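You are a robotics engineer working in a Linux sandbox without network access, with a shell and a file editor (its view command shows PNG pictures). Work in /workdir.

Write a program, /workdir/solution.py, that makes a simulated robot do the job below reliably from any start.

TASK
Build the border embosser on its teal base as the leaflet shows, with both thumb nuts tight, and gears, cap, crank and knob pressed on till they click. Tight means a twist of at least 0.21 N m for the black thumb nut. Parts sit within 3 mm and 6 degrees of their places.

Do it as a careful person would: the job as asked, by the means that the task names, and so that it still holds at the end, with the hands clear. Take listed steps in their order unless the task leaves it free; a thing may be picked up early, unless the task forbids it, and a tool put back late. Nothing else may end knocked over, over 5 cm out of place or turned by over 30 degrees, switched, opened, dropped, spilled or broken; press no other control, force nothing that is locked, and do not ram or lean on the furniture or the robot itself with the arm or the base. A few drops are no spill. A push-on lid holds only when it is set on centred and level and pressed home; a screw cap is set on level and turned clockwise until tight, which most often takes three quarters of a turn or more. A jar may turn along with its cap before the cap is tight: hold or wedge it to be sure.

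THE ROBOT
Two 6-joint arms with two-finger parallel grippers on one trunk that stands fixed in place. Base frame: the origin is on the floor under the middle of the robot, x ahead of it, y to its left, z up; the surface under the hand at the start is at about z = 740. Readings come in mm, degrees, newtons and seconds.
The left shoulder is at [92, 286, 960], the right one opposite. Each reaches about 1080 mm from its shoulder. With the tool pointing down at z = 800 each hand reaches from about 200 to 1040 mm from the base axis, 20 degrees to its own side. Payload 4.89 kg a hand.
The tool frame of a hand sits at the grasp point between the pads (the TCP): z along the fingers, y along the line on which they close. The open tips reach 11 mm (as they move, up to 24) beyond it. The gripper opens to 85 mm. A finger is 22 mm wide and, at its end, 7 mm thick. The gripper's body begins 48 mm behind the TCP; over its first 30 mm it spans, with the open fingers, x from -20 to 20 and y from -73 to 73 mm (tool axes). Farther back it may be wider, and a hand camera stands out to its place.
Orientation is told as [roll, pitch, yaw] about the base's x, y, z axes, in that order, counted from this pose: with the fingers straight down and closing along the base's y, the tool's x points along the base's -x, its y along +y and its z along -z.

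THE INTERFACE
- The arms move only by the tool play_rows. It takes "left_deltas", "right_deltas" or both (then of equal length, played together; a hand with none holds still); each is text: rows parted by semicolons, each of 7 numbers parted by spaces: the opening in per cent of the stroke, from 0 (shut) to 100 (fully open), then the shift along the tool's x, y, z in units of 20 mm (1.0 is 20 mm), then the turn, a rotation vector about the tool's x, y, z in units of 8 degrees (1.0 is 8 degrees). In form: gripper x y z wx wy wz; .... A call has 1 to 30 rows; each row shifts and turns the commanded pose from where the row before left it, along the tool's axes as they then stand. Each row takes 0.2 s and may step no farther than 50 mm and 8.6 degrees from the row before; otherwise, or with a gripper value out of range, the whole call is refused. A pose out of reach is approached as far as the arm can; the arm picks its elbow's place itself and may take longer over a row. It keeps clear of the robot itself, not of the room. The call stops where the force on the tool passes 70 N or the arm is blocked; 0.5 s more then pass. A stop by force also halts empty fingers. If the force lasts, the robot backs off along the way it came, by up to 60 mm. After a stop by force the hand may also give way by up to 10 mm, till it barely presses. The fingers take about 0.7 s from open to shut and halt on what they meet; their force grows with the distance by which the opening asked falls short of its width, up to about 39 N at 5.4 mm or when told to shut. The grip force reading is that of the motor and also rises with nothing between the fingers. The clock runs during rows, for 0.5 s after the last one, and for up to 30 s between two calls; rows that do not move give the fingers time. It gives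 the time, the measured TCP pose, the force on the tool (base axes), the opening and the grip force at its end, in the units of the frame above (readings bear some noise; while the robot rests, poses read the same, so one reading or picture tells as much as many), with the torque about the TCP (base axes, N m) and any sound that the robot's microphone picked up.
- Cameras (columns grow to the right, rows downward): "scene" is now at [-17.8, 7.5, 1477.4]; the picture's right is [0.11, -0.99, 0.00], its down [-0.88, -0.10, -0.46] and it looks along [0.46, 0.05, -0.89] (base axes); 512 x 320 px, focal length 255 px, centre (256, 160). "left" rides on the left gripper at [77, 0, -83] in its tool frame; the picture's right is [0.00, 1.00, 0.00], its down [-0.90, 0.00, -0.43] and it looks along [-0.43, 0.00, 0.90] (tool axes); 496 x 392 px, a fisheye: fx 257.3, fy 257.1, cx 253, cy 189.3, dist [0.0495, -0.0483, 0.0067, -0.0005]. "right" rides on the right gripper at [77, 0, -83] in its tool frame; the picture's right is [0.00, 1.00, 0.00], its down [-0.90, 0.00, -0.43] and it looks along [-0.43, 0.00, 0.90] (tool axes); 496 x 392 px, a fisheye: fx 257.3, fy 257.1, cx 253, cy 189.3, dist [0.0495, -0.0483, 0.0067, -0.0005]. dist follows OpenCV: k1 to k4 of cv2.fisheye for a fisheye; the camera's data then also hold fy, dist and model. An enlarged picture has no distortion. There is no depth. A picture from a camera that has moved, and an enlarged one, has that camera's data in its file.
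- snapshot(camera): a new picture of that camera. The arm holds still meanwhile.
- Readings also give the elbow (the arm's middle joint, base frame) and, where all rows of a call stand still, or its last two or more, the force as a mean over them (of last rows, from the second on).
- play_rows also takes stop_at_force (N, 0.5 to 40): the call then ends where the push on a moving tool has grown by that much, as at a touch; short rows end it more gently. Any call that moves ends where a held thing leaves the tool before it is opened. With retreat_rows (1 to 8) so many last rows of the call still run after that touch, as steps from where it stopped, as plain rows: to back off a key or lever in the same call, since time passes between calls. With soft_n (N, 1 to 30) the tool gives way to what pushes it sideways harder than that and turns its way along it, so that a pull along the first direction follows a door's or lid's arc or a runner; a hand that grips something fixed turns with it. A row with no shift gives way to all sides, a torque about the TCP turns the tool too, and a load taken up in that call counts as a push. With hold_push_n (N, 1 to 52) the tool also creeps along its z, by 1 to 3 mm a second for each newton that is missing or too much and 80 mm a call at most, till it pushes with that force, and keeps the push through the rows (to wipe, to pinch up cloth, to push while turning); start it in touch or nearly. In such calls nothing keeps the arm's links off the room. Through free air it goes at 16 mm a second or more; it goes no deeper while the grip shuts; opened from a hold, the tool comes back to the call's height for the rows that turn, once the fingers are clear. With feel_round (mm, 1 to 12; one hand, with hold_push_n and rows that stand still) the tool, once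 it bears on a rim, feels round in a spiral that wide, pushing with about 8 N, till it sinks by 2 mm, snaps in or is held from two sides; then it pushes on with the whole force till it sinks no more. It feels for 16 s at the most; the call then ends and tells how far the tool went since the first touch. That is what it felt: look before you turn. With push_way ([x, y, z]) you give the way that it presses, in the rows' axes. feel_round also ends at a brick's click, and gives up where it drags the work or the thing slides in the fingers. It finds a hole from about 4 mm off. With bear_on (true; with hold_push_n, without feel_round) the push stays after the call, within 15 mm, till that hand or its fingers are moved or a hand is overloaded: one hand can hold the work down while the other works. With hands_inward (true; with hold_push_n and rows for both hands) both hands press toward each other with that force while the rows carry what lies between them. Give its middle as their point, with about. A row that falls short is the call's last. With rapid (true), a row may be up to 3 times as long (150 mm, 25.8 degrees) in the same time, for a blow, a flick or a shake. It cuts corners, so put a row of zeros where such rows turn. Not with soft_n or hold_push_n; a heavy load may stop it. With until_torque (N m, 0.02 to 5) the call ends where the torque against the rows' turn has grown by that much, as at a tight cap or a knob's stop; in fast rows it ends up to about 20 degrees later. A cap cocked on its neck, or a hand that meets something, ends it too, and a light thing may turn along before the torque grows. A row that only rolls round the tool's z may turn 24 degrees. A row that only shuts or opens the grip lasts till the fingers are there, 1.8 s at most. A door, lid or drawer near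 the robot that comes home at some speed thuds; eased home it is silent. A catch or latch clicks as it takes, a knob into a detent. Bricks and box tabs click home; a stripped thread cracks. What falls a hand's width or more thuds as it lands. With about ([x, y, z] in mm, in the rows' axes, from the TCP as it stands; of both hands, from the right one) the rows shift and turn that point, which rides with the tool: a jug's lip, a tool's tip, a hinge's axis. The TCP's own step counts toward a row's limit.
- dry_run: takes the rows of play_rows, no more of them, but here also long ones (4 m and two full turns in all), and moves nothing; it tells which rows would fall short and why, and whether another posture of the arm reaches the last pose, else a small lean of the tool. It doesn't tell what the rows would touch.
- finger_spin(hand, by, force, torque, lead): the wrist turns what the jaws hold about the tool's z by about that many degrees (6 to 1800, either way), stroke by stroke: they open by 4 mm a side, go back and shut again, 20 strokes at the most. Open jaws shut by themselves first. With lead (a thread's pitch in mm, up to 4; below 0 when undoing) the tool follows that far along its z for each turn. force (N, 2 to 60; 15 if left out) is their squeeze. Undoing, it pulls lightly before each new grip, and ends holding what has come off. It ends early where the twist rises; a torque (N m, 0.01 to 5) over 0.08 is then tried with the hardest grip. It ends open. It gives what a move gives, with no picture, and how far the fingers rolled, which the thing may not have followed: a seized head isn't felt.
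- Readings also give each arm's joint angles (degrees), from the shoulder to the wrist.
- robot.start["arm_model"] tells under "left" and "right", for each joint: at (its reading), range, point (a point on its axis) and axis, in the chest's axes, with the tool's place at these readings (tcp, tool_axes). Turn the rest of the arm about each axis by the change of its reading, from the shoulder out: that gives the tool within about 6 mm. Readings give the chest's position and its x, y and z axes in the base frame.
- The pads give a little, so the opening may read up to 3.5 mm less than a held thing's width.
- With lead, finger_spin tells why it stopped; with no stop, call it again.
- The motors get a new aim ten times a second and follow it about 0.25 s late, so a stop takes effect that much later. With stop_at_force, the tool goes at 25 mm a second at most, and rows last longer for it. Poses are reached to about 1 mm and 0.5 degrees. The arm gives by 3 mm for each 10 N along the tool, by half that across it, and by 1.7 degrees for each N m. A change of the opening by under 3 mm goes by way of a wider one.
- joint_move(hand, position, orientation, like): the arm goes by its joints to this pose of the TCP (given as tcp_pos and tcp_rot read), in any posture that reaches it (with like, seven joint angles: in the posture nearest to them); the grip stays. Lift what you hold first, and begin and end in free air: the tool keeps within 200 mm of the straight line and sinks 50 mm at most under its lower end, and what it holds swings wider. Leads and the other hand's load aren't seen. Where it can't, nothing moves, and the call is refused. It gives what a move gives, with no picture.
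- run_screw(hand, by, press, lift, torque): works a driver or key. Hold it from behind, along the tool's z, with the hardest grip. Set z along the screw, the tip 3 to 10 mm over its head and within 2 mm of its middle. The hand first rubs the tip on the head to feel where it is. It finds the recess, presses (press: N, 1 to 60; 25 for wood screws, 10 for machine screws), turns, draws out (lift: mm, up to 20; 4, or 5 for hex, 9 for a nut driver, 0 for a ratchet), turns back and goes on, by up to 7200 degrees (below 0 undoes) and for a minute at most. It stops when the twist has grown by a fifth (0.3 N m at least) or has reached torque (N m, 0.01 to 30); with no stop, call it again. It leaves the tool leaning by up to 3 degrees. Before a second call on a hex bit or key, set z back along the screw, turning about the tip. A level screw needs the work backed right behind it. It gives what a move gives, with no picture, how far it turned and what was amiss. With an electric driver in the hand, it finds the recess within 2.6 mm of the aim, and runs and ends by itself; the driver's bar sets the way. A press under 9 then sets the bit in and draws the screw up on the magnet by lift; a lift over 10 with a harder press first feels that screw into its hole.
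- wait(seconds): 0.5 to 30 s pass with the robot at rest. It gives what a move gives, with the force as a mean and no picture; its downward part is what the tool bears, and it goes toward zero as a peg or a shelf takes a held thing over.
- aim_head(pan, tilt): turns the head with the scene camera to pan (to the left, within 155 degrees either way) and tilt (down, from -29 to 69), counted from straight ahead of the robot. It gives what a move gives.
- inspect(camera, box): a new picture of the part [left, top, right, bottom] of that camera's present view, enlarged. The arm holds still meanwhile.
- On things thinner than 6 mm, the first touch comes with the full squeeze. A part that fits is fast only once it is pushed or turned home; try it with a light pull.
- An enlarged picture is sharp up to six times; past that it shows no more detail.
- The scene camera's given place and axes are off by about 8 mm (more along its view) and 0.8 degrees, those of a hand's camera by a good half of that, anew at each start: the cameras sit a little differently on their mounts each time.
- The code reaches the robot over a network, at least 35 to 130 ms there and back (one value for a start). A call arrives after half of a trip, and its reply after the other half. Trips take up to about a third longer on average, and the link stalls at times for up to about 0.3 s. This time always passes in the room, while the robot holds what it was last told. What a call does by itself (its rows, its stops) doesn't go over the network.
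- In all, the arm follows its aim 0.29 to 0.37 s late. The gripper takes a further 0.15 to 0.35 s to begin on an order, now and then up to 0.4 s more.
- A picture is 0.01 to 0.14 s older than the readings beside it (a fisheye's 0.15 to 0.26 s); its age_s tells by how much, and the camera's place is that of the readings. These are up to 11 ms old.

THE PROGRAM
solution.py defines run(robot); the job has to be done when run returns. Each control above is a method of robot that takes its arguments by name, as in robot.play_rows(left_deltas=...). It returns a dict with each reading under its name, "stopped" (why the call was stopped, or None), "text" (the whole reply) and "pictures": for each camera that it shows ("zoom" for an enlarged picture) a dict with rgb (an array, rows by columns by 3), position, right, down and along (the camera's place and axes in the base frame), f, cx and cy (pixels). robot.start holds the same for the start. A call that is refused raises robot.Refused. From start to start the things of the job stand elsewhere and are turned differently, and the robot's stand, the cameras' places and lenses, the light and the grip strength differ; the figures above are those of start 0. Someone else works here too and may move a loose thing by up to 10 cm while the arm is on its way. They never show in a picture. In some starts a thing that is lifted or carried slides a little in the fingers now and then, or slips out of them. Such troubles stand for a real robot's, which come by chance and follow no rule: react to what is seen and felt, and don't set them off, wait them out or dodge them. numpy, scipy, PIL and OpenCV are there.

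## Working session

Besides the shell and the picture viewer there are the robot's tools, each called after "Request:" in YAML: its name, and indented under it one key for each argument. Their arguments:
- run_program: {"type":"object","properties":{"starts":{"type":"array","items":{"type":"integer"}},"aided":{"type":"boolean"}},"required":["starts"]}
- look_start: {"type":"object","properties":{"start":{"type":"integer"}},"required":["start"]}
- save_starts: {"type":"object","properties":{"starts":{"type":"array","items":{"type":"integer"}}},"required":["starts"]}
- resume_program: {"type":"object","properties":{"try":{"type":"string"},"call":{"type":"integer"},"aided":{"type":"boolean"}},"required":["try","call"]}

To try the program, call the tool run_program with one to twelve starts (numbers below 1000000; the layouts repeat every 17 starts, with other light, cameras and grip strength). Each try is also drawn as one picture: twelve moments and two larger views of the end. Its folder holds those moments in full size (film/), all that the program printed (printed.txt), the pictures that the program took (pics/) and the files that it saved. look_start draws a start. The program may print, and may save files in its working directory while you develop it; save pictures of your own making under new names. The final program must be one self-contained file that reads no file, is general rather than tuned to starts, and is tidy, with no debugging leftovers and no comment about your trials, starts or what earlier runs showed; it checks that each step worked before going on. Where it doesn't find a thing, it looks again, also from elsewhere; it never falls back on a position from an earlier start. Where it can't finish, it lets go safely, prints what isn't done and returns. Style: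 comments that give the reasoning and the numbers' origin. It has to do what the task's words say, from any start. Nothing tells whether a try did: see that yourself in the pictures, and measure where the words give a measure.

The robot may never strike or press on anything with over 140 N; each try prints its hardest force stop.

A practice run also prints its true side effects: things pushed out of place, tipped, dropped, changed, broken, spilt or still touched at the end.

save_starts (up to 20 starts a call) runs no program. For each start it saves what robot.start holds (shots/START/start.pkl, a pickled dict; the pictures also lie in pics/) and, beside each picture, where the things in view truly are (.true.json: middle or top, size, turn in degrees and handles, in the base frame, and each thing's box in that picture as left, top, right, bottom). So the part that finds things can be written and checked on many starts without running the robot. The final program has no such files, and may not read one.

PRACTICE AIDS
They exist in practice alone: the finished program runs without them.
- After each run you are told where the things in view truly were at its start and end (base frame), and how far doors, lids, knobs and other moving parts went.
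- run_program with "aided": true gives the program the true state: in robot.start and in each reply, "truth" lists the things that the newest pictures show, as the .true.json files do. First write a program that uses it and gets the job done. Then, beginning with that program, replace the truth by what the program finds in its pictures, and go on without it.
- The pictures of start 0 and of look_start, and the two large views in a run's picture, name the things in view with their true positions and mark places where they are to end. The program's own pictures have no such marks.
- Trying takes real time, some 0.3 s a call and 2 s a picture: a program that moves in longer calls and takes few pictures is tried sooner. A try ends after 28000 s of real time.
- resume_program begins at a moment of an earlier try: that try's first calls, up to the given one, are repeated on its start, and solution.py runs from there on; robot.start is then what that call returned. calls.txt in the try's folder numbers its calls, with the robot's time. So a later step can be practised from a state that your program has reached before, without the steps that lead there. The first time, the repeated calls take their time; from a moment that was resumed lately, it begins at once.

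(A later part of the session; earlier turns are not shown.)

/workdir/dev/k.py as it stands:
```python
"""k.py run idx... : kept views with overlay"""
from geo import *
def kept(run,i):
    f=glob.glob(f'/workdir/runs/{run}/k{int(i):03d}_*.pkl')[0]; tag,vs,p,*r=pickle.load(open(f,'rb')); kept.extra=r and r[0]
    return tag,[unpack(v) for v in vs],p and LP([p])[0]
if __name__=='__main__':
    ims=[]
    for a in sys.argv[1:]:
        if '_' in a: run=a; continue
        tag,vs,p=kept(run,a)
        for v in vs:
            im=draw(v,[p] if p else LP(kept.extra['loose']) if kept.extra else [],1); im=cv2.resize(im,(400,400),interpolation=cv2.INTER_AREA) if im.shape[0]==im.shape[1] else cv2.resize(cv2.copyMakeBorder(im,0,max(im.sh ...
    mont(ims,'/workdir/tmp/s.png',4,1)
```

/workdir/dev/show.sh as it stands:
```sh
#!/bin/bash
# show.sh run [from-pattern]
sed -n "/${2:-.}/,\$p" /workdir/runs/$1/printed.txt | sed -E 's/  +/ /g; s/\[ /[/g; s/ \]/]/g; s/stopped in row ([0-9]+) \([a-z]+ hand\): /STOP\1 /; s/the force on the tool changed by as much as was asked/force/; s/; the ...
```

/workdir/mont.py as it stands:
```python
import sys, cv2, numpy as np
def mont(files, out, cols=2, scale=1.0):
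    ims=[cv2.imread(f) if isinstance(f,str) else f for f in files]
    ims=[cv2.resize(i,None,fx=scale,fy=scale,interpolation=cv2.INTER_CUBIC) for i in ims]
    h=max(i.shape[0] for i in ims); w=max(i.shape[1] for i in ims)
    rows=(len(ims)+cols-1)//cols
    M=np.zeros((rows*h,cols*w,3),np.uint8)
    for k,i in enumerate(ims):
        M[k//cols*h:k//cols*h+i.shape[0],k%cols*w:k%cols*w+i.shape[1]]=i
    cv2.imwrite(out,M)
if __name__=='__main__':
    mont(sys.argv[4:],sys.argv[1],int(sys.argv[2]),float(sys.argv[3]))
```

```bash
cd /workdir && cat src/20_view.py src/30_fit.py
```

```text
# ---------------------------------------------------------------------------------------------
# Pictures
# ---------------------------------------------------------------------------------------------

def given_axes(picture):
    u, _, vt = np.linalg.svd(np.array([picture[k] for k in ("right", "down", "along")], float).T)
    return u @ vt


# The ranges of log(red / green), log(green / blue) and log(brightness) that each material shows
# in light and shade, once the wooden board is scaled to WOOD. Steel mirrors what is round it.
# "Lit" is for faces that look up: white is then brighter than steel or the table, and bronze
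# and brass may mirror the lamp and turn as pale as the wood.
WOOD = np.array([196, 167, 125])
COLOURS = {"bronze": ((0.3, 0.33, 3.0), (0.6, 0.75, 5.2)),
           "lit bronze": ((0.14, 0.28, 3.0), (0.6, 0.75, 5.6)),
           "orange": ((0.42, 0.45, 3.3), (0.7, 0.95, 5.2)),
           "yellow": ((0.08, 0.5, 3.3), (0.25, 1.4, 5.4)),
           "brass": ((0.12, 0.5, 3.8), (0.36, 1.2, 5.4)),
           "lit brass": ((0.06, 0.28, 3.8), (0.36, 1.2, 5.6)),
           "red": ((0.55, -0.05, 3.3), (1.4, 0.3, 5.2)),
           "black": ((-0.05, -0.05, 2.0), (0.1, 0.12, 4.45)),
           "white": ((0.0, 0.03, 4.6), (0.1, 0.18, 5.8)),
           "lit white": ((0.0, 0.03, 5.18), (0.1, 0.18, 5.8)),
           "steel": ((-0.08, -0.03, 3.8), (0.2, 0.36, 5.8)),
           "teal": ((-0.7, 0.05, 3.5), (-0.25, 0.17, 5.3)),
           "wood": ((0.11, 0.2, 4.3), (0.2, 0.36, 5.5))}


def within(points, area, margin=0):
    x, y = points[..., 0], points[..., 1]
    return ((x > area[0] + margin) & (x < area[1] - margin)
            & (y > area[2] + margin) & (y < area[3] - margin))


def ground(points):
    """The height of the table, the board or the base under each point."""
    return np.where(within(points, BASE), BASE_TOP, np.where(within(points, BOARD), BOARD_TOP, 0))


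class View:
    """A picture without distortion, with its camera's pose."""

    def __init__(self, picture, pose, gain=1.0, blockers=()):
        self.rgb = np.ascontiguousarray(picture["rgb"])
        self.pose, self.f, self.gain = pose, picture["f"], gain
        self.centre = np.array([picture["cx"], picture["cy"]], float)
        self.size = np.array(self.rgb.shape[1::-1])
        self.blockers = list(blockers)
        self.tone = cv2.GaussianBlur((self.rgb * gain).astype(np.float32), (0, 0), 0.7)
        self.evidence = {}

    @property
    def eye(self):
        return self.pose.t

    def project(self, points):
        q = self.pose.local(points)
        return q[..., :2] / np.maximum(q[..., 2:], 1e-3) * self.f + self.centre

    def rays(self, pixels):
        flat = (np.asarray(pixels, float) - self.centre) / self.f
        return np.concatenate([flat, np.ones_like(flat[..., :1])], -1) @ self.pose.R.T

    def on_level(self, pixels, z):
        rays = self.rays(pixels)
        return self.eye + rays * (z - self.eye[2]) / np.minimum(rays[..., 2:], -1e-6)

    def inside(self, pixels, margin=2):
        return ((pixels >= margin) & (pixels <= self.size - 1 - margin)).all(-1)

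    def pixel_size(self, point):
        return self.pose.local(point)[2] / self.f

    def sample(self, image, pixels):
        pixels = pixels.astype(np.float32)
        return cv2.remap(image, pixels[..., 0], pixels[..., 1], cv2.INTER_LINEAR)

    def grid(self, step=1):
        return np.stack(np.meshgrid(*(np.arange(0, n, step) for n in self.size)), -1)

    @cached_property
    def hues(self):
        """Each second pixel's colour, in the terms of COLOURS."""
        r, g, b = np.moveaxis(np.log(self.tone[::2, ::2] + 10), -1, 0)
        # An overexposed channel is taken to be at least as bright as it would be on white.
        g = np.where(self.rgb[::2, ::2, 1] > 250, np.maximum(g, b + 0.08), g)
        r = np.where(self.rgb[::2, ::2, 0] > 250, np.maximum(r, g + 0.04), r)
        return np.stack([r - g, g - b, (r + g + b) / 3], -1)

    def fits(self, lo, hi, softness=(0.04, 0.05, 0.12)):
        """How well each second pixel fits a range of colours, from 0 to 1."""
        return np.exp(-0.5 * (((self.hues - np.clip(self.hues, lo, hi)) / softness) ** 2).sum(-1))

    @cached_property
    def over_table(self):
        """Which of every second pixel show the table or what is on it, not the leaflet."""
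        spots = self.on_level(self.grid(2), 0)
        return within(spots, TABLE, 2) & ~LEAFLET.hides(
            self.eye, spots.reshape(-1, 3), -4).reshape(spots.shape[:2])

    @cached_property
    def bare(self):
        """How well each second pixel fits what would be seen there without the loose parts."""
        on_base, on_board = (self.on_level(self.grid(2), z) for z in (BASE_TOP, BOARD_TOP))
        bare = [self.fits(*COLOURS["teal"]) * within(on_base, BASE, -12),
                self.fits(*COLOURS["wood"]) * within(on_board, BOARD, -8), ~self.over_table]
        table = self.over_table & ~within(on_board, BOARD, 1)
        if table.sum() > 300:
            # The table has whatever colour most of it shows here, or is darker in the shade.
            usual = np.median(self.hues[table], 0)
            bare.append(table * self.fits(usual - (0.015, 0.02, 1.2), usual + (0.015, 0.02, 0.2),
                                          (0.02, 0.02, 0.12)))
        return np.maximum.reduce(bare)

    @cached_property
    def board_rim(self):
        """The pixels of the board's edge and of the shadow beside it, which any long shape fits."""
        rim = np.zeros(self.size[::-1], np.uint8)
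        for grow, z, value in ((7, 0, 1), (-1.2, BOARD_TOP, 0)):
            outline = outline_samples(rectangle(*(BOARD + grow * np.array([-1, 1, -1, 1])), z), 5)[0]
            outline = outline[self.pose.local(outline)[:, 2] > 20]
            if len(outline):
                cv2.fillPoly(rim, [np.rint(self.project(outline)).astype(np.int32)], value)
        return rim > 0

    def speaks_for(self, colour):
        """Each second pixel's evidence, from -1 to 1, that a part of this material is there."""
        if colour not in self.evidence:
            fits = self.fits(*COLOURS[colour])
            self.evidence[colour] = (fits * (2 - self.bare) - 1.05).astype(np.float32)
        return self.evidence[colour]

    @cached_property
    def creases(self):
        """Where the picture has an edge, and the direction of its normal (0 to 180)."""
        slopes = np.stack([cv2.Sobel(self.tone, -1, *way) for way in ((1, 0), (0, 1))], -1)
        slopes *= 220 / (self.tone[..., None] + 30)
        strongest = (slopes ** 2).sum(-1).argmax(-1)[..., None, None]
        dx, dy = np.moveaxis(np.take_along_axis(slopes, strongest, 2)[:, :, 0], -1, 0)
        # On this scale grain, the wood's figure and soft shadows stay under 35.
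        thin = cv2.Canny(dx.astype(np.int16), dy.astype(np.int16), 35, 65, L2gradient=True) > 0
        return thin, (np.degrees(np.arctan2(dy, dx)) % 180).astype(np.uint8)

    @cached_property
    def edge_distance(self):
        """For eight directions, how far the nearest edge that runs that way is (quarter px)."""
        thin, angle = self.creases
        masks = [~(thin & (abs(wrap(angle - 22.5 * k, 180)) < 24)) for k in range(8)]
        return np.array([np.minimum(4 * cv2.distanceTransform(m.astype(np.uint8), cv2.DIST_L2, 3),
                                    255) for m in masks]).astype(np.uint8)

    def normals(self, points, tangents):
        along = unit(self.project(points + 0.01 * tangents) - self.project(points))
        return np.stack([along[:, 1], -along[:, 0]], 1)

    def find_edges(self, points, tangents, reach):
        """Looks across each expected edge, reach pixels to either side, for the real one.
        Gives where it is, its normal and its contrast (0 where there is none)."""
        pixels, normals = self.project(points), self.normals(points, tangents)
        steps = np.arange(-np.ceil(reach) - 1.5, np.ceil(reach) + 1.6, 0.5)
        tones = self.sample(self.tone, pixels[:, None] + normals[:, None] * steps[:, None])
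        change, steps = tones[:, 2:] - tones[:, :-2], steps[1:-1]
        slope = np.linalg.norm(change, axis=2)
        before, here, after = slope[:, :-2], slope[:, 1:-1], slope[:, 2:]
        # Contrast counts in per cent of the tone, so that black parts have their due weight.
        contrast = 100 * np.linalg.norm(change[:, 1:-1] / (tones[:, 2:-2] + 30), axis=2)
        peaks = np.where((here >= before) & (here > after), contrast, 0)
        best = (peaks / (peaks + 6) * np.exp(-0.5 * (steps[1:-1] / reach) ** 2)).argmax(1)
        a, b, c, contrast = (m[np.arange(len(best)), best] for m in (before, here, after, peaks))
        offset = steps[best + 1] + 0.25 * np.clip((a - c) / np.minimum(a - 2 * b + c, -1e-6), -1, 1)
        return (pixels + normals * offset[:, None], normals,
                contrast * self.inside(pixels, reach + 3))


def find_base(view, around, span, cell, yaws):
    """Where the teal base and the bridge in front of it lie on the wooden board: the best match
    of their plan with the picture laid flat. Gives the kit's pose and the match (0 to 1)."""
    steps = np.arange(-span, span + 1, cell)
    flat = around + steps[:, None, None] * X + steps[None, :, None] * Y
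    rgb = view.sample(view.rgb, view.project(flat)).astype(np.float32) + 1
    # Green against red is +0.35 on the teal, -0.15 on wood, about 0 on the table and on paper.
    teal = np.clip(np.log(rgb[..., 1] / rgb[..., 0]), -0.15, 0.3)
    steps = np.arange(-165, 166, cell)
    cells = steps[:, None, None] * X + steps[None, :, None] * Y
    best = (-1, None)
    for yaw in yaws:
        x, y, _ = np.moveaxis(cells @ turn(yaw * Z) + 45 * -X, -1, 0)
        plan = ((x > BASE[0]) & (x < BASE[1]) & (abs(y) < BASE[3])
                | (abs(x - BRIDGE_START_X) < 19) & (abs(y) < 86))
        near = (x > -165) & (x < 68) & (abs(y) < 115)
        pattern = np.where(near, plan - plan[near].mean(), 0).astype(np.float32)
        match = cv2.filter2D(teal, -1, pattern, borderType=cv2.BORDER_CONSTANT)
        match /= 0.45 * pattern[plan].sum()
        at = np.unravel_index(match.argmax(), match.shape)
        if match[at] > best[0]:
            R = turn(yaw * Z)
            best = (match[at], Pose(R, flat[at] + R @ (45 * X) - BASE_TOP * Z))
    return best[1], best[0]


# ---------------------------------------------------------------------------------------------
# Finding parts: shapes are laid over the pictures, and moved till edges and colours agree
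# ---------------------------------------------------------------------------------------------

class Part(Body):
    def __init__(self, kind, pose):
        super().__init__(kind.shape, pose)
        self.kind = kind
        self.score = self.edge_score = self.sharp = self.coloured = self.distinct = 0.0

    @property
    def lowest(self):
        return self.pose(self.shape.hull)[:, 2].min()

    def overlaps(self, other, depth=3):
        if np.linalg.norm(self.centre - other.centre) > self.shape.reach + other.shape.reach:
            return False
        return any(a.shape.distance(a.pose.local(b.pose(b.shape.core))).min() < 1 - depth / 2
                   for a, b in ((self, other), (other, self)))


class Silhouette(Body):
    """Hides all that falls on it in a picture, in front or behind, for that is explained."""

    def hides(self, eye, points, shrink=None):
        return super().hides(eye, 2 * points - eye, -0.8)


def in_the_way(view, body, others):
    """Those of the others, and of the fingers, that could hide some of the body."""
    way = body.centre - view.eye
    near = []
    for other in others:
        share = np.clip((other.centre - view.eye) @ way / (way @ way), 0, 1.2)
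        off = np.linalg.norm(view.eye + share * way - other.centre)
        if other is not body and off < other.shape.reach + body.shape.reach:
            near.append(other)
    return near + view.blockers


def unhidden(view, points, blockers, shrink=0.4):
    seen = view.inside(view.project(points))
    for blocker in blockers:
        seen &= ~blocker.hides(view.eye, points, shrink)
    return seen


def seen_edges(view, body, blockers=None):
    points, tangents = body.shape.edges(body.pose.local(view.eye))
    points, tangents = body.pose(points), tangents @ body.pose.R.T
    if blockers is None:
        return points, tangents
    seen = unhidden(view, points, blockers)
    return points[seen], tangents[seen]


def seen_faces(view, body, blockers=None):
    """Points spread evenly over the body's picture, their materials, and the area of each."""
    cell = body.shape.cell
    corners = view.project(body.pose(body.shape.hull))
    step = cell / view.pixel_size(body.centre)
    lo, hi = np.maximum(corners.min(0), -view.size), np.minimum(corners.max(0), 2 * view.size)
    pixels = np.stack(np.meshgrid(*map(np.arange, lo + step / 2, hi, (step, step))), -1)
    rays = view.rays(pixels.reshape(-1, 2))
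    depths = body.shape.hits(body.pose.local(view.eye), body.pose.local(view.eye + rays), 0.6)
    hit = np.isfinite(depths.min(1))
    points = view.eye + rays[hit] * depths[hit].min(1, keepdims=True)
    colours = np.array(body.shape.colours)[depths[hit].argmin(1)]
    own = body.kind.colour
    # Close to the camera, the hand keeps the light off.
    if f"lit {own}" in COLOURS and np.linalg.norm(body.centre - view.eye) > 175:
        up = body.shape.distance(body.pose.local(points + 2 * Z)) > 1
        colours = np.where(up & (colours == own), f"lit {own}", colours)
    if blockers is not None:
        seen = unhidden(view, points, blockers)
        points, colours = points[seen], colours[seen]
    return points, colours, cell ** 2


# A millimetre of edge that is found counts as much as this many square millimetres of colour.
AREA_PER_EDGE = 6.0
# An edge of the shape that is not in the picture counts against it by this share.
MISSING_EDGE = 0.35


def edge_lengths(view, body, points, tangents):
    return body.shape.step * np.linalg.norm(np.cross(tangents, unit(points - view.eye)), axis=1)


def looked_up(image, pixels, shifts, layers=0):
    """The image's values at the pixels, for each shift."""
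    height, width = image.shape[-2:]
    at, by = (np.rint(p).astype(np.intp) @ (1, width) for p in (pixels, shifts))
    return image.take(at + layers * height * width + by[:, None], mode="clip")


def edge_support(view, points, tangents, shifts, tolerance):
    """For each shift and point, from 0 to 1: is there an edge that runs the same way?"""
    normals = view.normals(points, tangents)
    layers = np.rint(np.degrees(np.arctan2(normals[:, 1], normals[:, 0])) / 22.5).astype(int) % 8
    far = looked_up(view.edge_distance, view.project(points), shifts, layers)
    return cv2.LUT(far, np.exp(-0.5 * (np.arange(256, dtype=np.float32) / (4 * tolerance)) ** 2))


def agreement(view, body, shifts, tolerance, blockers=None):
    """How well the body agrees with the picture when moved across it by each shift (px)."""
    points, tangents = seen_edges(view, body, blockers)
    total = np.zeros(len(shifts))
    if len(points):
        support = edge_support(view, points, tangents, shifts,
                               float(max(tolerance / view.pixel_size(body.centre), 1.5)))
        total += (support - MISSING_EDGE) @ edge_lengths(view, body, points, tangents).astype(np.float32)
    points, colours, area = seen_faces(view, body, blockers)
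    for colour in set(colours):
        evidence = looked_up(view.speaks_for(colour), view.project(points[colours == colour]) / 2, shifts / 2)
        total += evidence.sum(1) * area / AREA_PER_EDGE
    return total


def square_of_shifts(reach, step):
    steps = np.arange(-(reach // step), reach // step + 1) * step
    return np.stack(np.meshgrid(steps, steps), -1).reshape(-1, 2)


def judge(part, views, others):
    """Sets the part's score, the share of its edges that are found (sharp), and the shares of
    its faces that have its colour (coloured) and differ from what is behind (distinct)."""
    scores, found, length, faces = [], 0, 1e-6, []
    for view in views:
        blockers = in_the_way(view, part, others)
        points, tangents = seen_edges(view, part, blockers)
        if len(points) < 8:
            continue
        size = view.pixel_size(part.centre)
        edges, normals, contrast = view.find_edges(points, tangents, max(1.5, 0.8 / size))
        miss = ((edges - view.project(points)) * normals).sum(1) / max(1.0, 0.45 / size)
        support = np.exp(-0.5 * miss ** 2) * np.clip((contrast - 1.5) / 5, 0, 1)
        lengths = edge_lengths(view, part, points, tangents)
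        x, y = np.rint(view.project(points)).astype(int).T
        lengths[view.board_rim[y, x] & (abs(tangents[:, :2]).max(1) > 0.96)] *= 0.15
        score = (support - MISSING_EDGE) @ lengths
        found, length = found + support @ lengths, length + lengths.sum()
        points, colours, area = seen_faces(view, part, blockers)
        for colour in set(colours):
            x, y = (view.project(points[colours == colour]) / 2).astype(int).T
            evidence = view.speaks_for(colour)[y, x].astype(float)
            score += evidence.sum() * area / AREA_PER_EDGE
            faces.append(evidence)
        scores.append(score)
    part.score = sum(scores) / max(len(scores), 1)
    part.edge_score = (found - MISSING_EDGE * length) / max(len(scores), 1)
    faces = np.concatenate(faces + [[-1]])
    part.sharp, part.coloured, part.distinct = found / length, (faces > -0.5).mean(), (faces > 0.4).mean()
    return part


def pose_step(sightings, about, stiffness, pull=np.zeros(6)):
    """The small motion that brings model edges onto the edges found; the stiffness holds each
    of its shifts and turns near pull."""
    rows, misses, scales = [], [], []
    for view, reach, points, found, normals, contrast in sightings:
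        use = contrast > 3
        points, found, normals = points[use], found[use], normals[use]
        q = view.pose.local(points)
        slope = np.column_stack([normals, -(normals * q[:, :2]).sum(1) / q[:, 2]])
        slope = (slope * view.f / q[:, 2:]) @ view.pose.R.T
        rows.append(np.hstack([slope, np.radians(np.cross(points - about, slope))]))
        misses.append(((found - view.project(points)) * normals).sum(1))
        scales.append(max(0.5, reach / 3) * np.sqrt(1 + 8 / contrast[use]))
    rows, misses, scales = map(np.concatenate, (rows, misses, scales))
    step = np.zeros(6)
    for leniency in (4, 2, 2, 2):
        # Neighbouring points err alike, hence the small weight; far-off ones count less still.
        weights = 0.25 / scales ** 2 / (1 + ((misses - rows @ step) / (leniency * scales)) ** 2) ** 2
        step = np.linalg.solve(rows.T * weights @ rows + stiffness,
                               rows.T @ (weights * misses) + stiffness @ pull)
    return Pose().turned(step[3:], about).shifted(step[:3])


def springs(shifts, turns, R=np.eye(3)):
    """The stiffness that goes with these spreads along and about the axes R."""
    frame = np.kron(np.eye(2), R)
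    return frame @ np.diag(1 / np.r_[shifts, turns] ** 2.0) @ frame.T


RESTING = springs((5, 5, 0.1), (0.3, 0.3, 15))
FREE = springs((5, 5, 4), (12, 12, 15))


def fit(part, views, others, stiffness, reaches=(2.5, 1.8, 1.2, 0.8, 0.6), prior=None, pivot=None):
    """The part moved till its edges lie on those of the pictures. The stiffness holds it near
    the prior pose; it acts on the pivot, a point of the part."""
    part, prior = Part(part.kind, part.pose), prior or part.pose
    pivot = part.shape.centre if pivot is None else pivot
    blockers = [in_the_way(view, part, others) for view in views]
    for reach in reaches:
        sightings = []
        for view, near in zip(views, blockers):
            points, tangents = seen_edges(view, part, near)
            pixels = max(1.5, reach / view.pixel_size(part.centre))
            if len(points) >= 8:
                sightings.append((view, pixels, points, *view.find_edges(points, tangents, pixels)))
        if sightings:
            about = part.pose(pivot)
            pull = np.r_[prior(pivot) - about, turn_vector(prior.R @ part.pose.R.T)]
            part.pose = pose_step(sightings, about, stiffness, pull) @ part.pose
    return judge(part, views, others)


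def best_of(parts):
    return max(parts, key=lambda part: part.score)


def share_in_sight(view, part, others):
    points, _ = seen_edges(view, part)
    return unhidden(view, points, in_the_way(view, part, others)).mean()


def resting(kind, R, place, level):
    """The part turned by R, with its middle over place and its lowest point on the level."""
    t = place - R @ kind.shape.centre
    return Part(kind, Pose(R, (t[0], t[1], level - (kind.shape.hull @ R[2]).min())))


def levels_near(part):
    return sorted(set(ground(part.centre + 1.3 * (part.pose(part.shape.hull) - part.centre))))


def on_sight_line(view, pixel, kind, R, level):
    height = resting(kind, R, np.zeros(3), level).centre[2]
    return resting(kind, R, view.on_level(pixel, height), level)


def misfit(part, others):
    """By how much the part would float or sink into what is round it."""
    gap = clearance(part.pose(part.shape.skin)[None], 0, others)[0]
    return max(abs(gap) - 1, 0)


def fit_loose(part, views, others):
    """Fits a part that lies about. The pictures tell a small part's tilt only to a few degrees,
    so a plain rest on the level is preferred wherever it fits nearly as well."""
    part = fit(part, views, others[1:], FREE)
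    options = [part]
    for rest in part.kind.rests:
        R = part.pose.R
        if part.kind.period:
            down = min((rest[2], rest[2] * (-1, -1, 1))[:360 // part.kind.period],
                       key=lambda way: -way @ R[2])
        else:
            down = np.r_[unit(R[2, :2] + 1e-6) * np.hypot(*rest[2, :2]), rest[2, 2]]
        off = angle_between(down, R[2])
        if off < 14:
            R = turn(off * unit(np.cross(R @ down, Z))) @ R
            level = min(levels_near(part), key=lambda z: abs(z - part.lowest))
            options.append(fit(resting(part.kind, R, part.centre, level), views, others[1:],
                               RESTING, (1.2, 0.8, 0.6)))
            options[-1].score += 0.07 * abs(options[-1].score)
    for option in options:
        option.score -= 6 * misfit(option, others)
    return best_of(options)


def search(kind, view, pixels, views, others):
    """The best ways in which a part of this kind can lie with its middle on one of the pixels."""
    middle = pixels.mean(0)
    level = ground(view.on_level(middle, BOARD_TOP))
    guesses = []
    for R in kind.orientations:
        totals = agreement(view, on_sight_line(view, middle, kind, R, level), pixels - middle, 1.3)
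        guesses.append((totals.max(), pixels[totals.argmax()], R))
    # The three best guesses, and the best at each tilt, as one picture tells tilts badly apart.
    guesses.sort(key=lambda guess: -guess[0])
    found, tilts = [], set()
    for k, (total, pixel, R) in enumerate(guesses):
        tilt = round(R[2, 2], 2), round(R[2, 1], 2)
        if (k < 3 or tilt not in tilts) and total > max(8, 0.6 * guesses[0][0]):
            for level in levels_near(on_sight_line(view, pixel, kind, R, level)):
                found.append(fit_loose(on_sight_line(view, pixel, kind, R, level), views, others))
        tilts.add(tilt)
    return found


def blobs(view, known):
    """The patches of the picture that neither the bare table nor the known bodies explain."""
    pixels = view.grid(2)
    far = (view.eye + 2000 * view.rays(pixels)).reshape(-1, 3)
    edges = cv2.dilate(view.creases[0].astype(np.uint8), np.ones((2, 2)))[::2, ::2]
    lines, covered = view.board_rim[::2, ::2].astype(np.uint8), np.zeros_like(edges)
    for body in FIXTURES[2:-1] + known:
        outline = cv2.convexHull((view.project(body.pose(body.shape.hull)) / 2).clip(-999, 999).astype(np.int32))
        cv2.fillConvexPoly(lines, outline, 1)
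        cv2.polylines(lines, [outline], True, 1, 5)
        if isinstance(body, Part):
            cv2.fillConvexPoly(covered, outline, 1)
            cv2.polylines(covered, [outline], True, 1, 3)
    coloured = np.maximum.reduce([view.speaks_for(c) for c in ("bronze", "yellow", "red", "black", "white")])
    coloured = cv2.morphologyEx((coloured > 0.5).astype(np.uint8), cv2.MORPH_OPEN, np.ones((4, 4)))
    mask = (edges & ~lines | coloured & ~covered) & view.over_table
    mask[view.blockers[0].hides(view.eye, far, -2).reshape(mask.shape)] = 0
    size = 2 * view.pixel_size(view.on_level(view.centre, 0))
    disc = cv2.getStructuringElement(cv2.MORPH_ELLIPSE, (int(8 / size) | 1,) * 2)
    solid = ndimage.binary_fill_holes(cv2.morphologyEx(mask, cv2.MORPH_CLOSE, disc))
    solid = cv2.morphologyEx(solid.astype(np.uint8), cv2.MORPH_OPEN, disc)
    labels, count = ndimage.label(cv2.dilate(solid, disc))
    # The smallest part, the cap, covers 190 square mm.
    return [labels == k for k in range(1, count + 1) if solid[labels == k].sum() * size ** 2 > 70]


def candidates(kinds, view, views, known):
    """All that the view's unexplained patches could be."""
    found = []
    for patch in blobs(view, known):
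        pixels = view.grid(2)[patch]
        spot = view.on_level(pixels.mean(0), BOARD_TOP)
        seeing = [v for v in views if v.inside(v.project(spot), -20)]
        size = 2 * view.pixel_size(spot)
        pixels = pixels[(pixels // 2 % round(1.6 / size + 0.01) == 0).all(1)] if size < 1.2 else pixels
        for kind in kinds:
            colour = f"lit {kind.colour}" if kind.colour in ("bronze", "brass") else kind.colour
            plain = kind.colour in ("steel", "bronze", "brass")
            fitting = (view.speaks_for(colour)[patch] > (-0.3 if plain else 0.3)).sum() * size ** 2
            # A part shows at least about a third of its area in its own colour.
            if fitting > max(250 if colour == "steel" else 60, 0.25 * kind.shape.reach ** 2):
                found += search(kind, view, pixels, seeing, FIXTURES + known)
    return found


def convincing(part, sharp=0.45):
    """Shadows have edges too, and steel's colour: with few edges, a part has to stand out."""
    return (part.sharp > sharp and part.sharp + part.distinct > 0.76 and part.score > 25
            and part.coloured > (0.3 if part.sharp > 0.8 else 0.6))


def find_parts(kinds, leading, views, known, guesses=()):
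    """Looks for these kinds in the leading views, and checks them against all views. The best
    candidates that leave each other room win. Steel and white are much like the table, so they
    are looked for where nothing else was; a second round finds what stood next to something."""
    chosen, found = [], list(guesses)
    for pale in (False, True) * 2:
        sort = [kind for kind in kinds if (kind.colour in ("steel", "white")) == pale]
        found += [p for view in leading for p in candidates(sort, view, views, known + chosen)]
        for part in sorted((p for p in found if p.kind in sort), key=lambda part: -part.score):
            if convincing(part) and not any(part.overlaps(p) for p in known + chosen):
                others = FIXTURES[1:] + [Silhouette(p.shape, p.pose) for p in known + chosen]
                if (max(share_in_sight(v, part, others) for v in views) > 0.6
                        and convincing(judge(part, views, others))):
                    chosen.append(part)
    return chosen


def find_in_hand(view, tool, tip, load, others, pushed):
    """The part in the hand. The pads hold it across, so it can only slide down between them and
    swivel about the line on which they close. The camera lies in that same plane and tells
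    depth badly, so the plainest account is preferred. Only a part that was pushed can rise."""
    def guess(slide, swivel):
        pose = (tool @ load.pose).shifted(-slide * Z)
        top = np.clip(tool.local(pose(load.shape.hull))[:, 2].min(), tip - 37, tip)
        pads = tool((top + tip) / 2 * Z)
        part = Part(load.kind, pose.turned(swivel * tool.R[:, 1], pads))
        part.pivot = part.pose.local(pads)
        part.score = agreement(view, part, np.zeros((1, 2)), 1.0, view.blockers)[0] * (top < tip - 1)
        return part

    options = []
    slides, swivels = np.arange(-14 if pushed else 2, 36, 2), np.r_[-75:-30:7, -30:31:3, 37:76:7]
    for ways, across, down, swivel, worth in (
            ([(0, 0)], 0.3, 0.3, 0.4, 1),
            (itertools.product(slides, [0]), 0.2, 2, 0.4, 0.94),
            (itertools.product([0], swivels), 0.2, 0.2, 4, 0.92),
            (itertools.product(slides, swivels), 0.3, 3, 5, 0.84)):
        stiffness = springs((across, 0.8, down), (1, swivel, 1), tool.R)
        for part in sorted(itertools.starmap(guess, ways), key=lambda part: -part.score)[:4]:
            part = fit(part, [view], others, stiffness, (1.8, 1.2, 0.8, 0.6), pivot=part.pivot)
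            # Metal mirrors the fingers and the base here, so edges count more than colour.
            part.score = worth * (0.75 * part.edge_score + 0.25 * part.score)
            options.append(part)
    return best_of(options)
```

```bash
cd /workdir && dev/show.sh 019_start73 . 200 | head -90
```

```text
 21 k0 calibrated left 7 0.18 [426.94 -19.68 739.8] [-0.06 -0.11 -0.01] [2.06 -0.99 -6.27 0.01 -0.17 0.01]
 62 k0 calibrated right 7 0.15 [426.74 -19.58 740.08] [-0.03 -0.04 0.] [-2.1 -2.41 4.37 0.04 0.24 -0.11]
 242 k1 survey [('black roller', 1), ('brass roller', 1), ('bridge', 1), ('bush', 4), ('cap', 1), ('crank', 1), ('guide', 1), ('knob', 1), ('orange gear', 1), ('spacer', 2), ('thumb nut', 2), ('yellow
 242 k1 === step 0 left bush in the base after call 64
 264 k2 examined bush [-233.67 -32.28 7.55] 0 [('bush', array([-0.03, -0.08, -0.05]), 0, 0.86, 0.84)]
 265 k2 plan right True 20.8 0 9.5 5 2.45
 267 k2 hover [-0.14 0.15 -0.01] 0.97
 271 k3 gripped 20.8 20.8 25.6 [-0.14 -1.27 0.6] [-0.5 0.7 -0.7]
 276 k3 in hand [-0.02 0.43 -0.07] -0.02 0.97 0.48 20.8
 283 k4 in hand [0.02 0.44 -0.04] -0.02 0.97 0.31 20.8
 285 k5 gate 9 [-0.16 0.07 -0.5] [-0.2 0.7 0.6]
 288 k5 down 5 [-0.06 -0.13 5.4] [0.9 -0.8 -0.2] None
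 291 k5 down -2.5 [-0.16 -0.03 0.3] [-1.1 -1.4 6.2] None
 294 k5 in hand [0.05 0.15 0.07] 0.0 0.97 0.21 20.8
 294 k6 seated? [-0.16 -0.15 0.22] 0.16
 300 k6 in seat [-0.16 -0.17 0.36] 0.34 0.97
 300 k7 === step 1 right bush in the base after call 88
 307 k8 examined bush [13.32 -161.32 18.56] 0 [('bush', array([-0.12, 0.21, 0.87]), 1, 0.94, 0.76)]
 309 k8 plan right True 20.8 0 9.5 5 2.61
 311 k8 hover [-0.07 -0.25 -0.] 0.96
 316 k9 gripped 20.8 20.9 25.7 [0.74 -0.12 0.01] [0.1 0.6 0.7]
 320 k9 in hand [0.05 0.3 0.2] 0.3 0.92 0.92 20.9
 325 k10 in hand [0.03 0.44 0.11] 0.19 0.92 0.7 20.9
 327 k11 gate 9 [0.1 0.14 0.7] [-0.7 0.2 -0.3]
 329 k11 down 5 [0.4 0.14 5.] [0.4 -2.1 -0.4] None
 332 k11 down -2.5 [0.4 -0.26 0.8] [-0.8 -0.1 0.] STOP7 the force on the tool changed
 335 k11 in hand [0.13 0.43 0.22] 0.06 0.95 0.5 20.9
 335 k12 seated? [0.36 -0.28 0.58] 0.14
 341 k12 in seat [-0.06 -0.22 0.71] 0.42 0.96
 341 k13 === step 2 far guide after call 112
 354 k14 examined guide [3.18 256.59 35.37] 0 [('guide', array([-0.34, 0.37, -0.07]), 0, 0.8, 0.93)]
 355 k14 plan left True 29.8 0 19.64 5 0.92
 357 k14 hover [0.27 0.3 0.03] 0.83
 362 k15 gripped 29.8 29.8 25.5 [-0. 0.22 0.19] [-0.3 0.6 1.]
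 366 k15 in hand [0.13 0.06 0.43] -0.13 0.81 0.97 29.8
 372 k16 in hand [-0.2 0.28 0.05] -0.26 0.86 0.93 29.8
 374 k17 gate 9 [-0.3 0.45 0.2] [-0.6 0.3 1.5]
 376 k17 down 5 [0.3 0.45 5.1] [-0.3 0. 0.2] None
 379 k17 down -2.5 [0.5 0.55 -0.2] [0.1 -1.4 0.6] STOP7 the force on the tool changed 
 381 k17 in hand [-0.13 0.33 0.04] -0.15 0.84 0.91 29.8
 381 k18 seated? [0.69 0.44 -0.23] 0.22
 386 k18 in seat [0.75 0.75 0.4] 1.11 0.84
 386 k19 === step 3 near guide after call 136
 401 k20 examined bridge [-130. 0. 24.] 0 [('bridge', array([0.15, -0.14, -0.49]), 4, 0.83, 0.95)]
near guide: the left hand did not get there: STOP3 the arm was blocked (forearm on something outside) (rebased)
 494 k22 look round [330.74 330. 334.8]
 507 k24 examined bush [-140.21 -266.24 21.37] 90 []
 514 k25 examined bush [-140.21 -266.24 21.37] 90 []
 514 k25 look round [-140.21 -266.24 21.37]
 541 k27 examined bush [-233.31 160.94 7.5] 0 [('bush', array([-0.68, 0.25, -0.12]), 0, 0.91, 0.85)]
 548 k28 examined bush [86.61 -40.9 7.9] 8 [('bush', array([-0.58, -1.06, -0.35]), 0, 0.93, 0.87)]
near guide: the left hand did not get there: STOP3 the arm was blocked (forearm on something outside) (rebased)
 649 k30 look round [326.14 329.4 334.7]
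 666 k32 examined bush [-140.2 -266.52 21.37] 90 [('bush', array([-0.48, -0.03, -3.11]), 88, 0.56, 0.97)]
 674 k33 examined bush [-233.18 160.74 7.44] 0 [('bush', array([-0.62, 0.25, -0.06]), 0, 0.9, 0.83)]
 683 k34 examined bush [86.63 -40.79 7.69] 9 [('bush', array([-0.44, -1.18, -0.2]), 0, 0.92, 0.87)]
near guide: the left hand did not get there: STOP3 the arm was blocked (forearm on something outside) (rebased)
 813 k36 look round [327.04 329.9 335.5]
 827 k38 examined bush [-140.68 -266.55 18.26] 88 [('bush', array([-0.31, 0.02, 3.13]), 90, 0.52, 0.97)]
 835 k39 examined bush [-234.24 161.59 6.3] 1 [('bush', array([0.45, -0.64, 1.16]), 0, 0.92, 0.84)]
 843 k40 examined bush [86.53 -40.91 7.81] 8 [('bush', array([-0.26, -1.01, -0.26]), 0, 0.86, 0.86)]
near guide: the left hand did not get there: STOP3 the arm was blocked (forearm on something outside) (rebased)
 924 k42 look round [329.74 329.5 334.9]
 936 k44 examined bush [-140.22 -266.63 21.37] 90 []
 943 k45 examined bush [-140.22 -266.63 21.37] 90 []
 943 k45 look round [-140.22 -266.63 21.37]
 955 k47 examined bush [-233.33 160.89 7.46] 0 [('bush', array([-0.62, 0.23, 0.07]), 0, 0.94, 0.84)]
 962 k48 examined bush [86.45 -40.96 8.42] 8 [('bush', array([-0.47, -1.04, -0.86]), 0, 0.92, 0.87)]
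near guide: the left hand did not get there: STOP3 the arm was blocked (forearm on something outside) (rebased)
 1059 k50 look round [326.04 330.01 335.]
 1071 k52 examined bush [-140.24 -266.57 21.37] 90 [('bush', array([-0.38, -0.02, -2.6]), 88, 0.55, 0.92)]
 1079 k53 examined bush [-233.34 160.78 7.5] 0 [('bush', array([-0.67, 0.29, -0.1]), 0, 0.89, 0.83)]
 1088 k54 examined bush [86.17 -40.89 8.09] 9 [('bush', array([-0.14, -1.18, -0.5]), 0, 0.93, 0.87)]
near guide: the left hand did not get there: STOP3 the arm was blocked (rebased)
 1188 k56 look round [325.34 331.61 335.1]
 1197 k58 examined bush [-140.62 -266.59 18.77] 88 [('bush', array([-0.3 , -0.03, 2.59]), 90, 0.46, 0.97)]
 1203 k59 examined bush [-234.15 161.45 5.97] 1 [('bush', array([0.47, -0.56, 1.45]), 0, 0.93, 0.84)]
 1210 k60 examined bush [86.35 -40.84 8.05] 9 [('bush', array([-0.19, -1.27, -0.56]), 0, 0.91, 0.87)]
near guide: the left hand did not get there: STOP3 the arm was blocked (forearm on something outside) (rebased)
Stopped: the near guide could not be put in.
Stopped: the left hand did not get there: STOP4 the force on the tool passed its limit at 70 N (the readings are from after the stop) (rebased).
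Not done: near guide, brass roller, black roller, left spacer, right spacer, bridge, left bush in the bridge, right bush in the bridge, left thumb nut, right thumb nut, orange gear, yellow gear, cap, 
```

```bash
cd /workdir && export OMP_NUM_THREADS=1 && cat dev/geo.py | head -60; cat dev/t15.py; cd dev && python k.py 019_start73 1
```

```text
"""dev: load runs, refit calibration, fit shape parameters"""
import sys,glob,os; sys.path[:0]=['/workdir','/workdir/dev']
from lib import *
from mont import mont
def draw(v,bodies,scale=2,col=(0,0,255),crop=None):
    im=cv2.resize(v.rgb[...,::-1],None,fx=scale,fy=scale,interpolation=cv2.INTER_CUBIC)
    for b in bodies:
        p,t=b.shape.edges(b.pose.local(v.eye)); q=(v.project(b.pose(p))+.5)*scale-.5
        for x,y in q:
            if 0<=x<im.shape[1]-1 and 0<=y<im.shape[0]-1: im[int(y+.5),int(x+.5)]=col
    if crop is not None:
        c,h=crop; c=(v.project(c)*scale).astype(int); im=cv2.copyMakeBorder(im,h,h,h,h,cv2.BORDER_CONSTANT); c=np.clip(c,0,im.shape[0]-2*h-1); im=im[c[1]:c[1]+2*h,c[0]:c[0]+2*h]
    return im
from scipy.spatial import cKDTree
GOOD=[17,18,19,20,22,23,24,25,26,28,29,31,32,33]
def load(n): return pickle.load(open(f'/workdir/data/{n}.pkl','rb'))
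def fitp(build,x0,views,reaches=(8,5,3,2,1.5),spread=3.0,occl=(),minc=5):
    """build(x)-> list of (body, views or None)"""
    x0=np.array(x0,float); x=x0.copy()
    for reach in reaches:
        M=[]
        for k,(b,vs) in enumerate(build(x)):
            for v in (views if vs is None else vs):
                if not v.inside(v.project(b.centre),-b.shape.reach/v.pixel_size(b.centre)): continue
                p,t=b.shape.edges(b.pose.local(v.eye)); p=b.pose(p); t=t@b.pose.R.T
                ok=v.inside(v.project(p),5)
                for o in list(occl)+v.blockers: ok&=~o.hides(v.eye,p)
                if ok.sum()<4: continue
                f,n,c=v.find_edges(p[ok],t[ok],reach); u=c>minc
                if u.sum()>2: M.append((k,v,f[u],n[u]))
        def res(x):
            B=build(x); out=[(x-x0)/spread]
            for k,v,f,n in M:
                b=B[k][0]; p,t=b.shape.edges(b.pose.local(v.eye)); p=b.pose(p); t=t@b.pose.R.T
                q=v.project(p); nn=v.normals(p,t); w=reach*2
                feat=lambda n:w*np.stack([n[:,0]**2-n[:,1]**2,2*n[:,0]*n[:,1]],1)
                i=cKDTree(np.hstack([q,feat(nn)])).query(np.hstack([f,feat(n)]))[1]
                out.append(((f-q[i])*nn[i]).sum(1)*np.sign((nn[i]*n).sum(1)))
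            return np.concatenate(out)
        for it in range(2):
            r=res(x); J=np.stack([(res(x+0.05*e)-r)/0.05 for e in np.eye(len(x))],1); J[abs(J)>30]=0
            s=max(.35,reach/4); w=1/(1+(r/s)**2)**2/s**2; w[:len(x)]=1
            x=x-np.linalg.solve(J.T*w@J,J.T@(w*r))
    return x,np.median(abs(r[len(x):]))
NAMES={'bronze bush':BUSH,'black thumb nut':NUT,'orange gear':ORANGE_GEAR,'yellow gear':YELLOW_GEAR,'black spindle cap':CAP,'spacer tube':SPACER,'brass pattern roller':BRASS_ROLLER,'black pressure roller':BLACK_ROLLER,'white strip guide':GUIDE,'silver crank':CRANK,'teal bridge plate':BRIDGE}
WANT=[k for k in KINDS if k is not BRIDGE]
def kit_of(D):
    b=[t for t in D['truth'] if 'bridge' in t['name']][0]['centre']; return Pose(None,(b[0]+130,b[1],740))
from geo import *
cv2.setNumThreads(1)
for n in map(int,sys.argv[1:]):
    D=load(n); vs=[unpack(d) for d in D['survey']]; t0=time.process_time()
    known=[Part(BRIDGE,Pose(None,(-130,0,19)))]
    ch=find_parts(WANT,vs[::2],vs,known); kit=kit_of(D); out=[]; true=[]
    for t in D['truth']:
        k=NAMES[t['name']]; c=kit.local(t['centre'])
        if k is BRIDGE: continue
        m=[p for p in ch if p.kind is k]; p=min(m,key=lambda p:np.linalg.norm(p.centre-c)) if m else None
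        if p is None or np.linalg.norm(p.centre-c)>10: out.append(f"MISSED {k.name} {c} tilt {t['tilt']}"); continue
        true.append(p)
        e=np.linalg.norm(p.centre-c); dt=abs(p.pose.tilt-t['tilt'])
        if k is SPACER: dt=min(dt,abs(180-p.pose.tilt-t['tilt']))
        if e>2 or dt>6 or p.sharp<.5: out.append(f"{k.name} e{e:.1f} tilt {p.pose.tilt:.0f}/{t['tilt']} s{p.score:.0f} {p.sharp:.2f} {p.coloured:.2f}")
    for k in (CRANK,KNOB):
        if not any(p.kind is k for p in true): true+=sorted([p for p in ch if p.kind is k],key=lambda p:-p.score)[:1]
    f=lambda p:f"{p.kind.name} t{p.pose.tilt:.0f} s{p.score:.0f} {p.sharp:.2f} {p.coloured:.2f} {p.distinct:.2f}"
    print(n,len(ch),f'{time.process_time()-t0:.0f}s',[f(p) for p in true if p.kind in (CRANK,) or p.sharp<.62],'EXTRA',[f(p)+f' {p.centre.round()}' for p in ch if p not in true],out,flush=True)
    pickle.dump([(KINDS.index(p.kind),p.pose.R,p.pose.t) for p in ch],open(f'data/{n}_parts.pkl','wb'))
```

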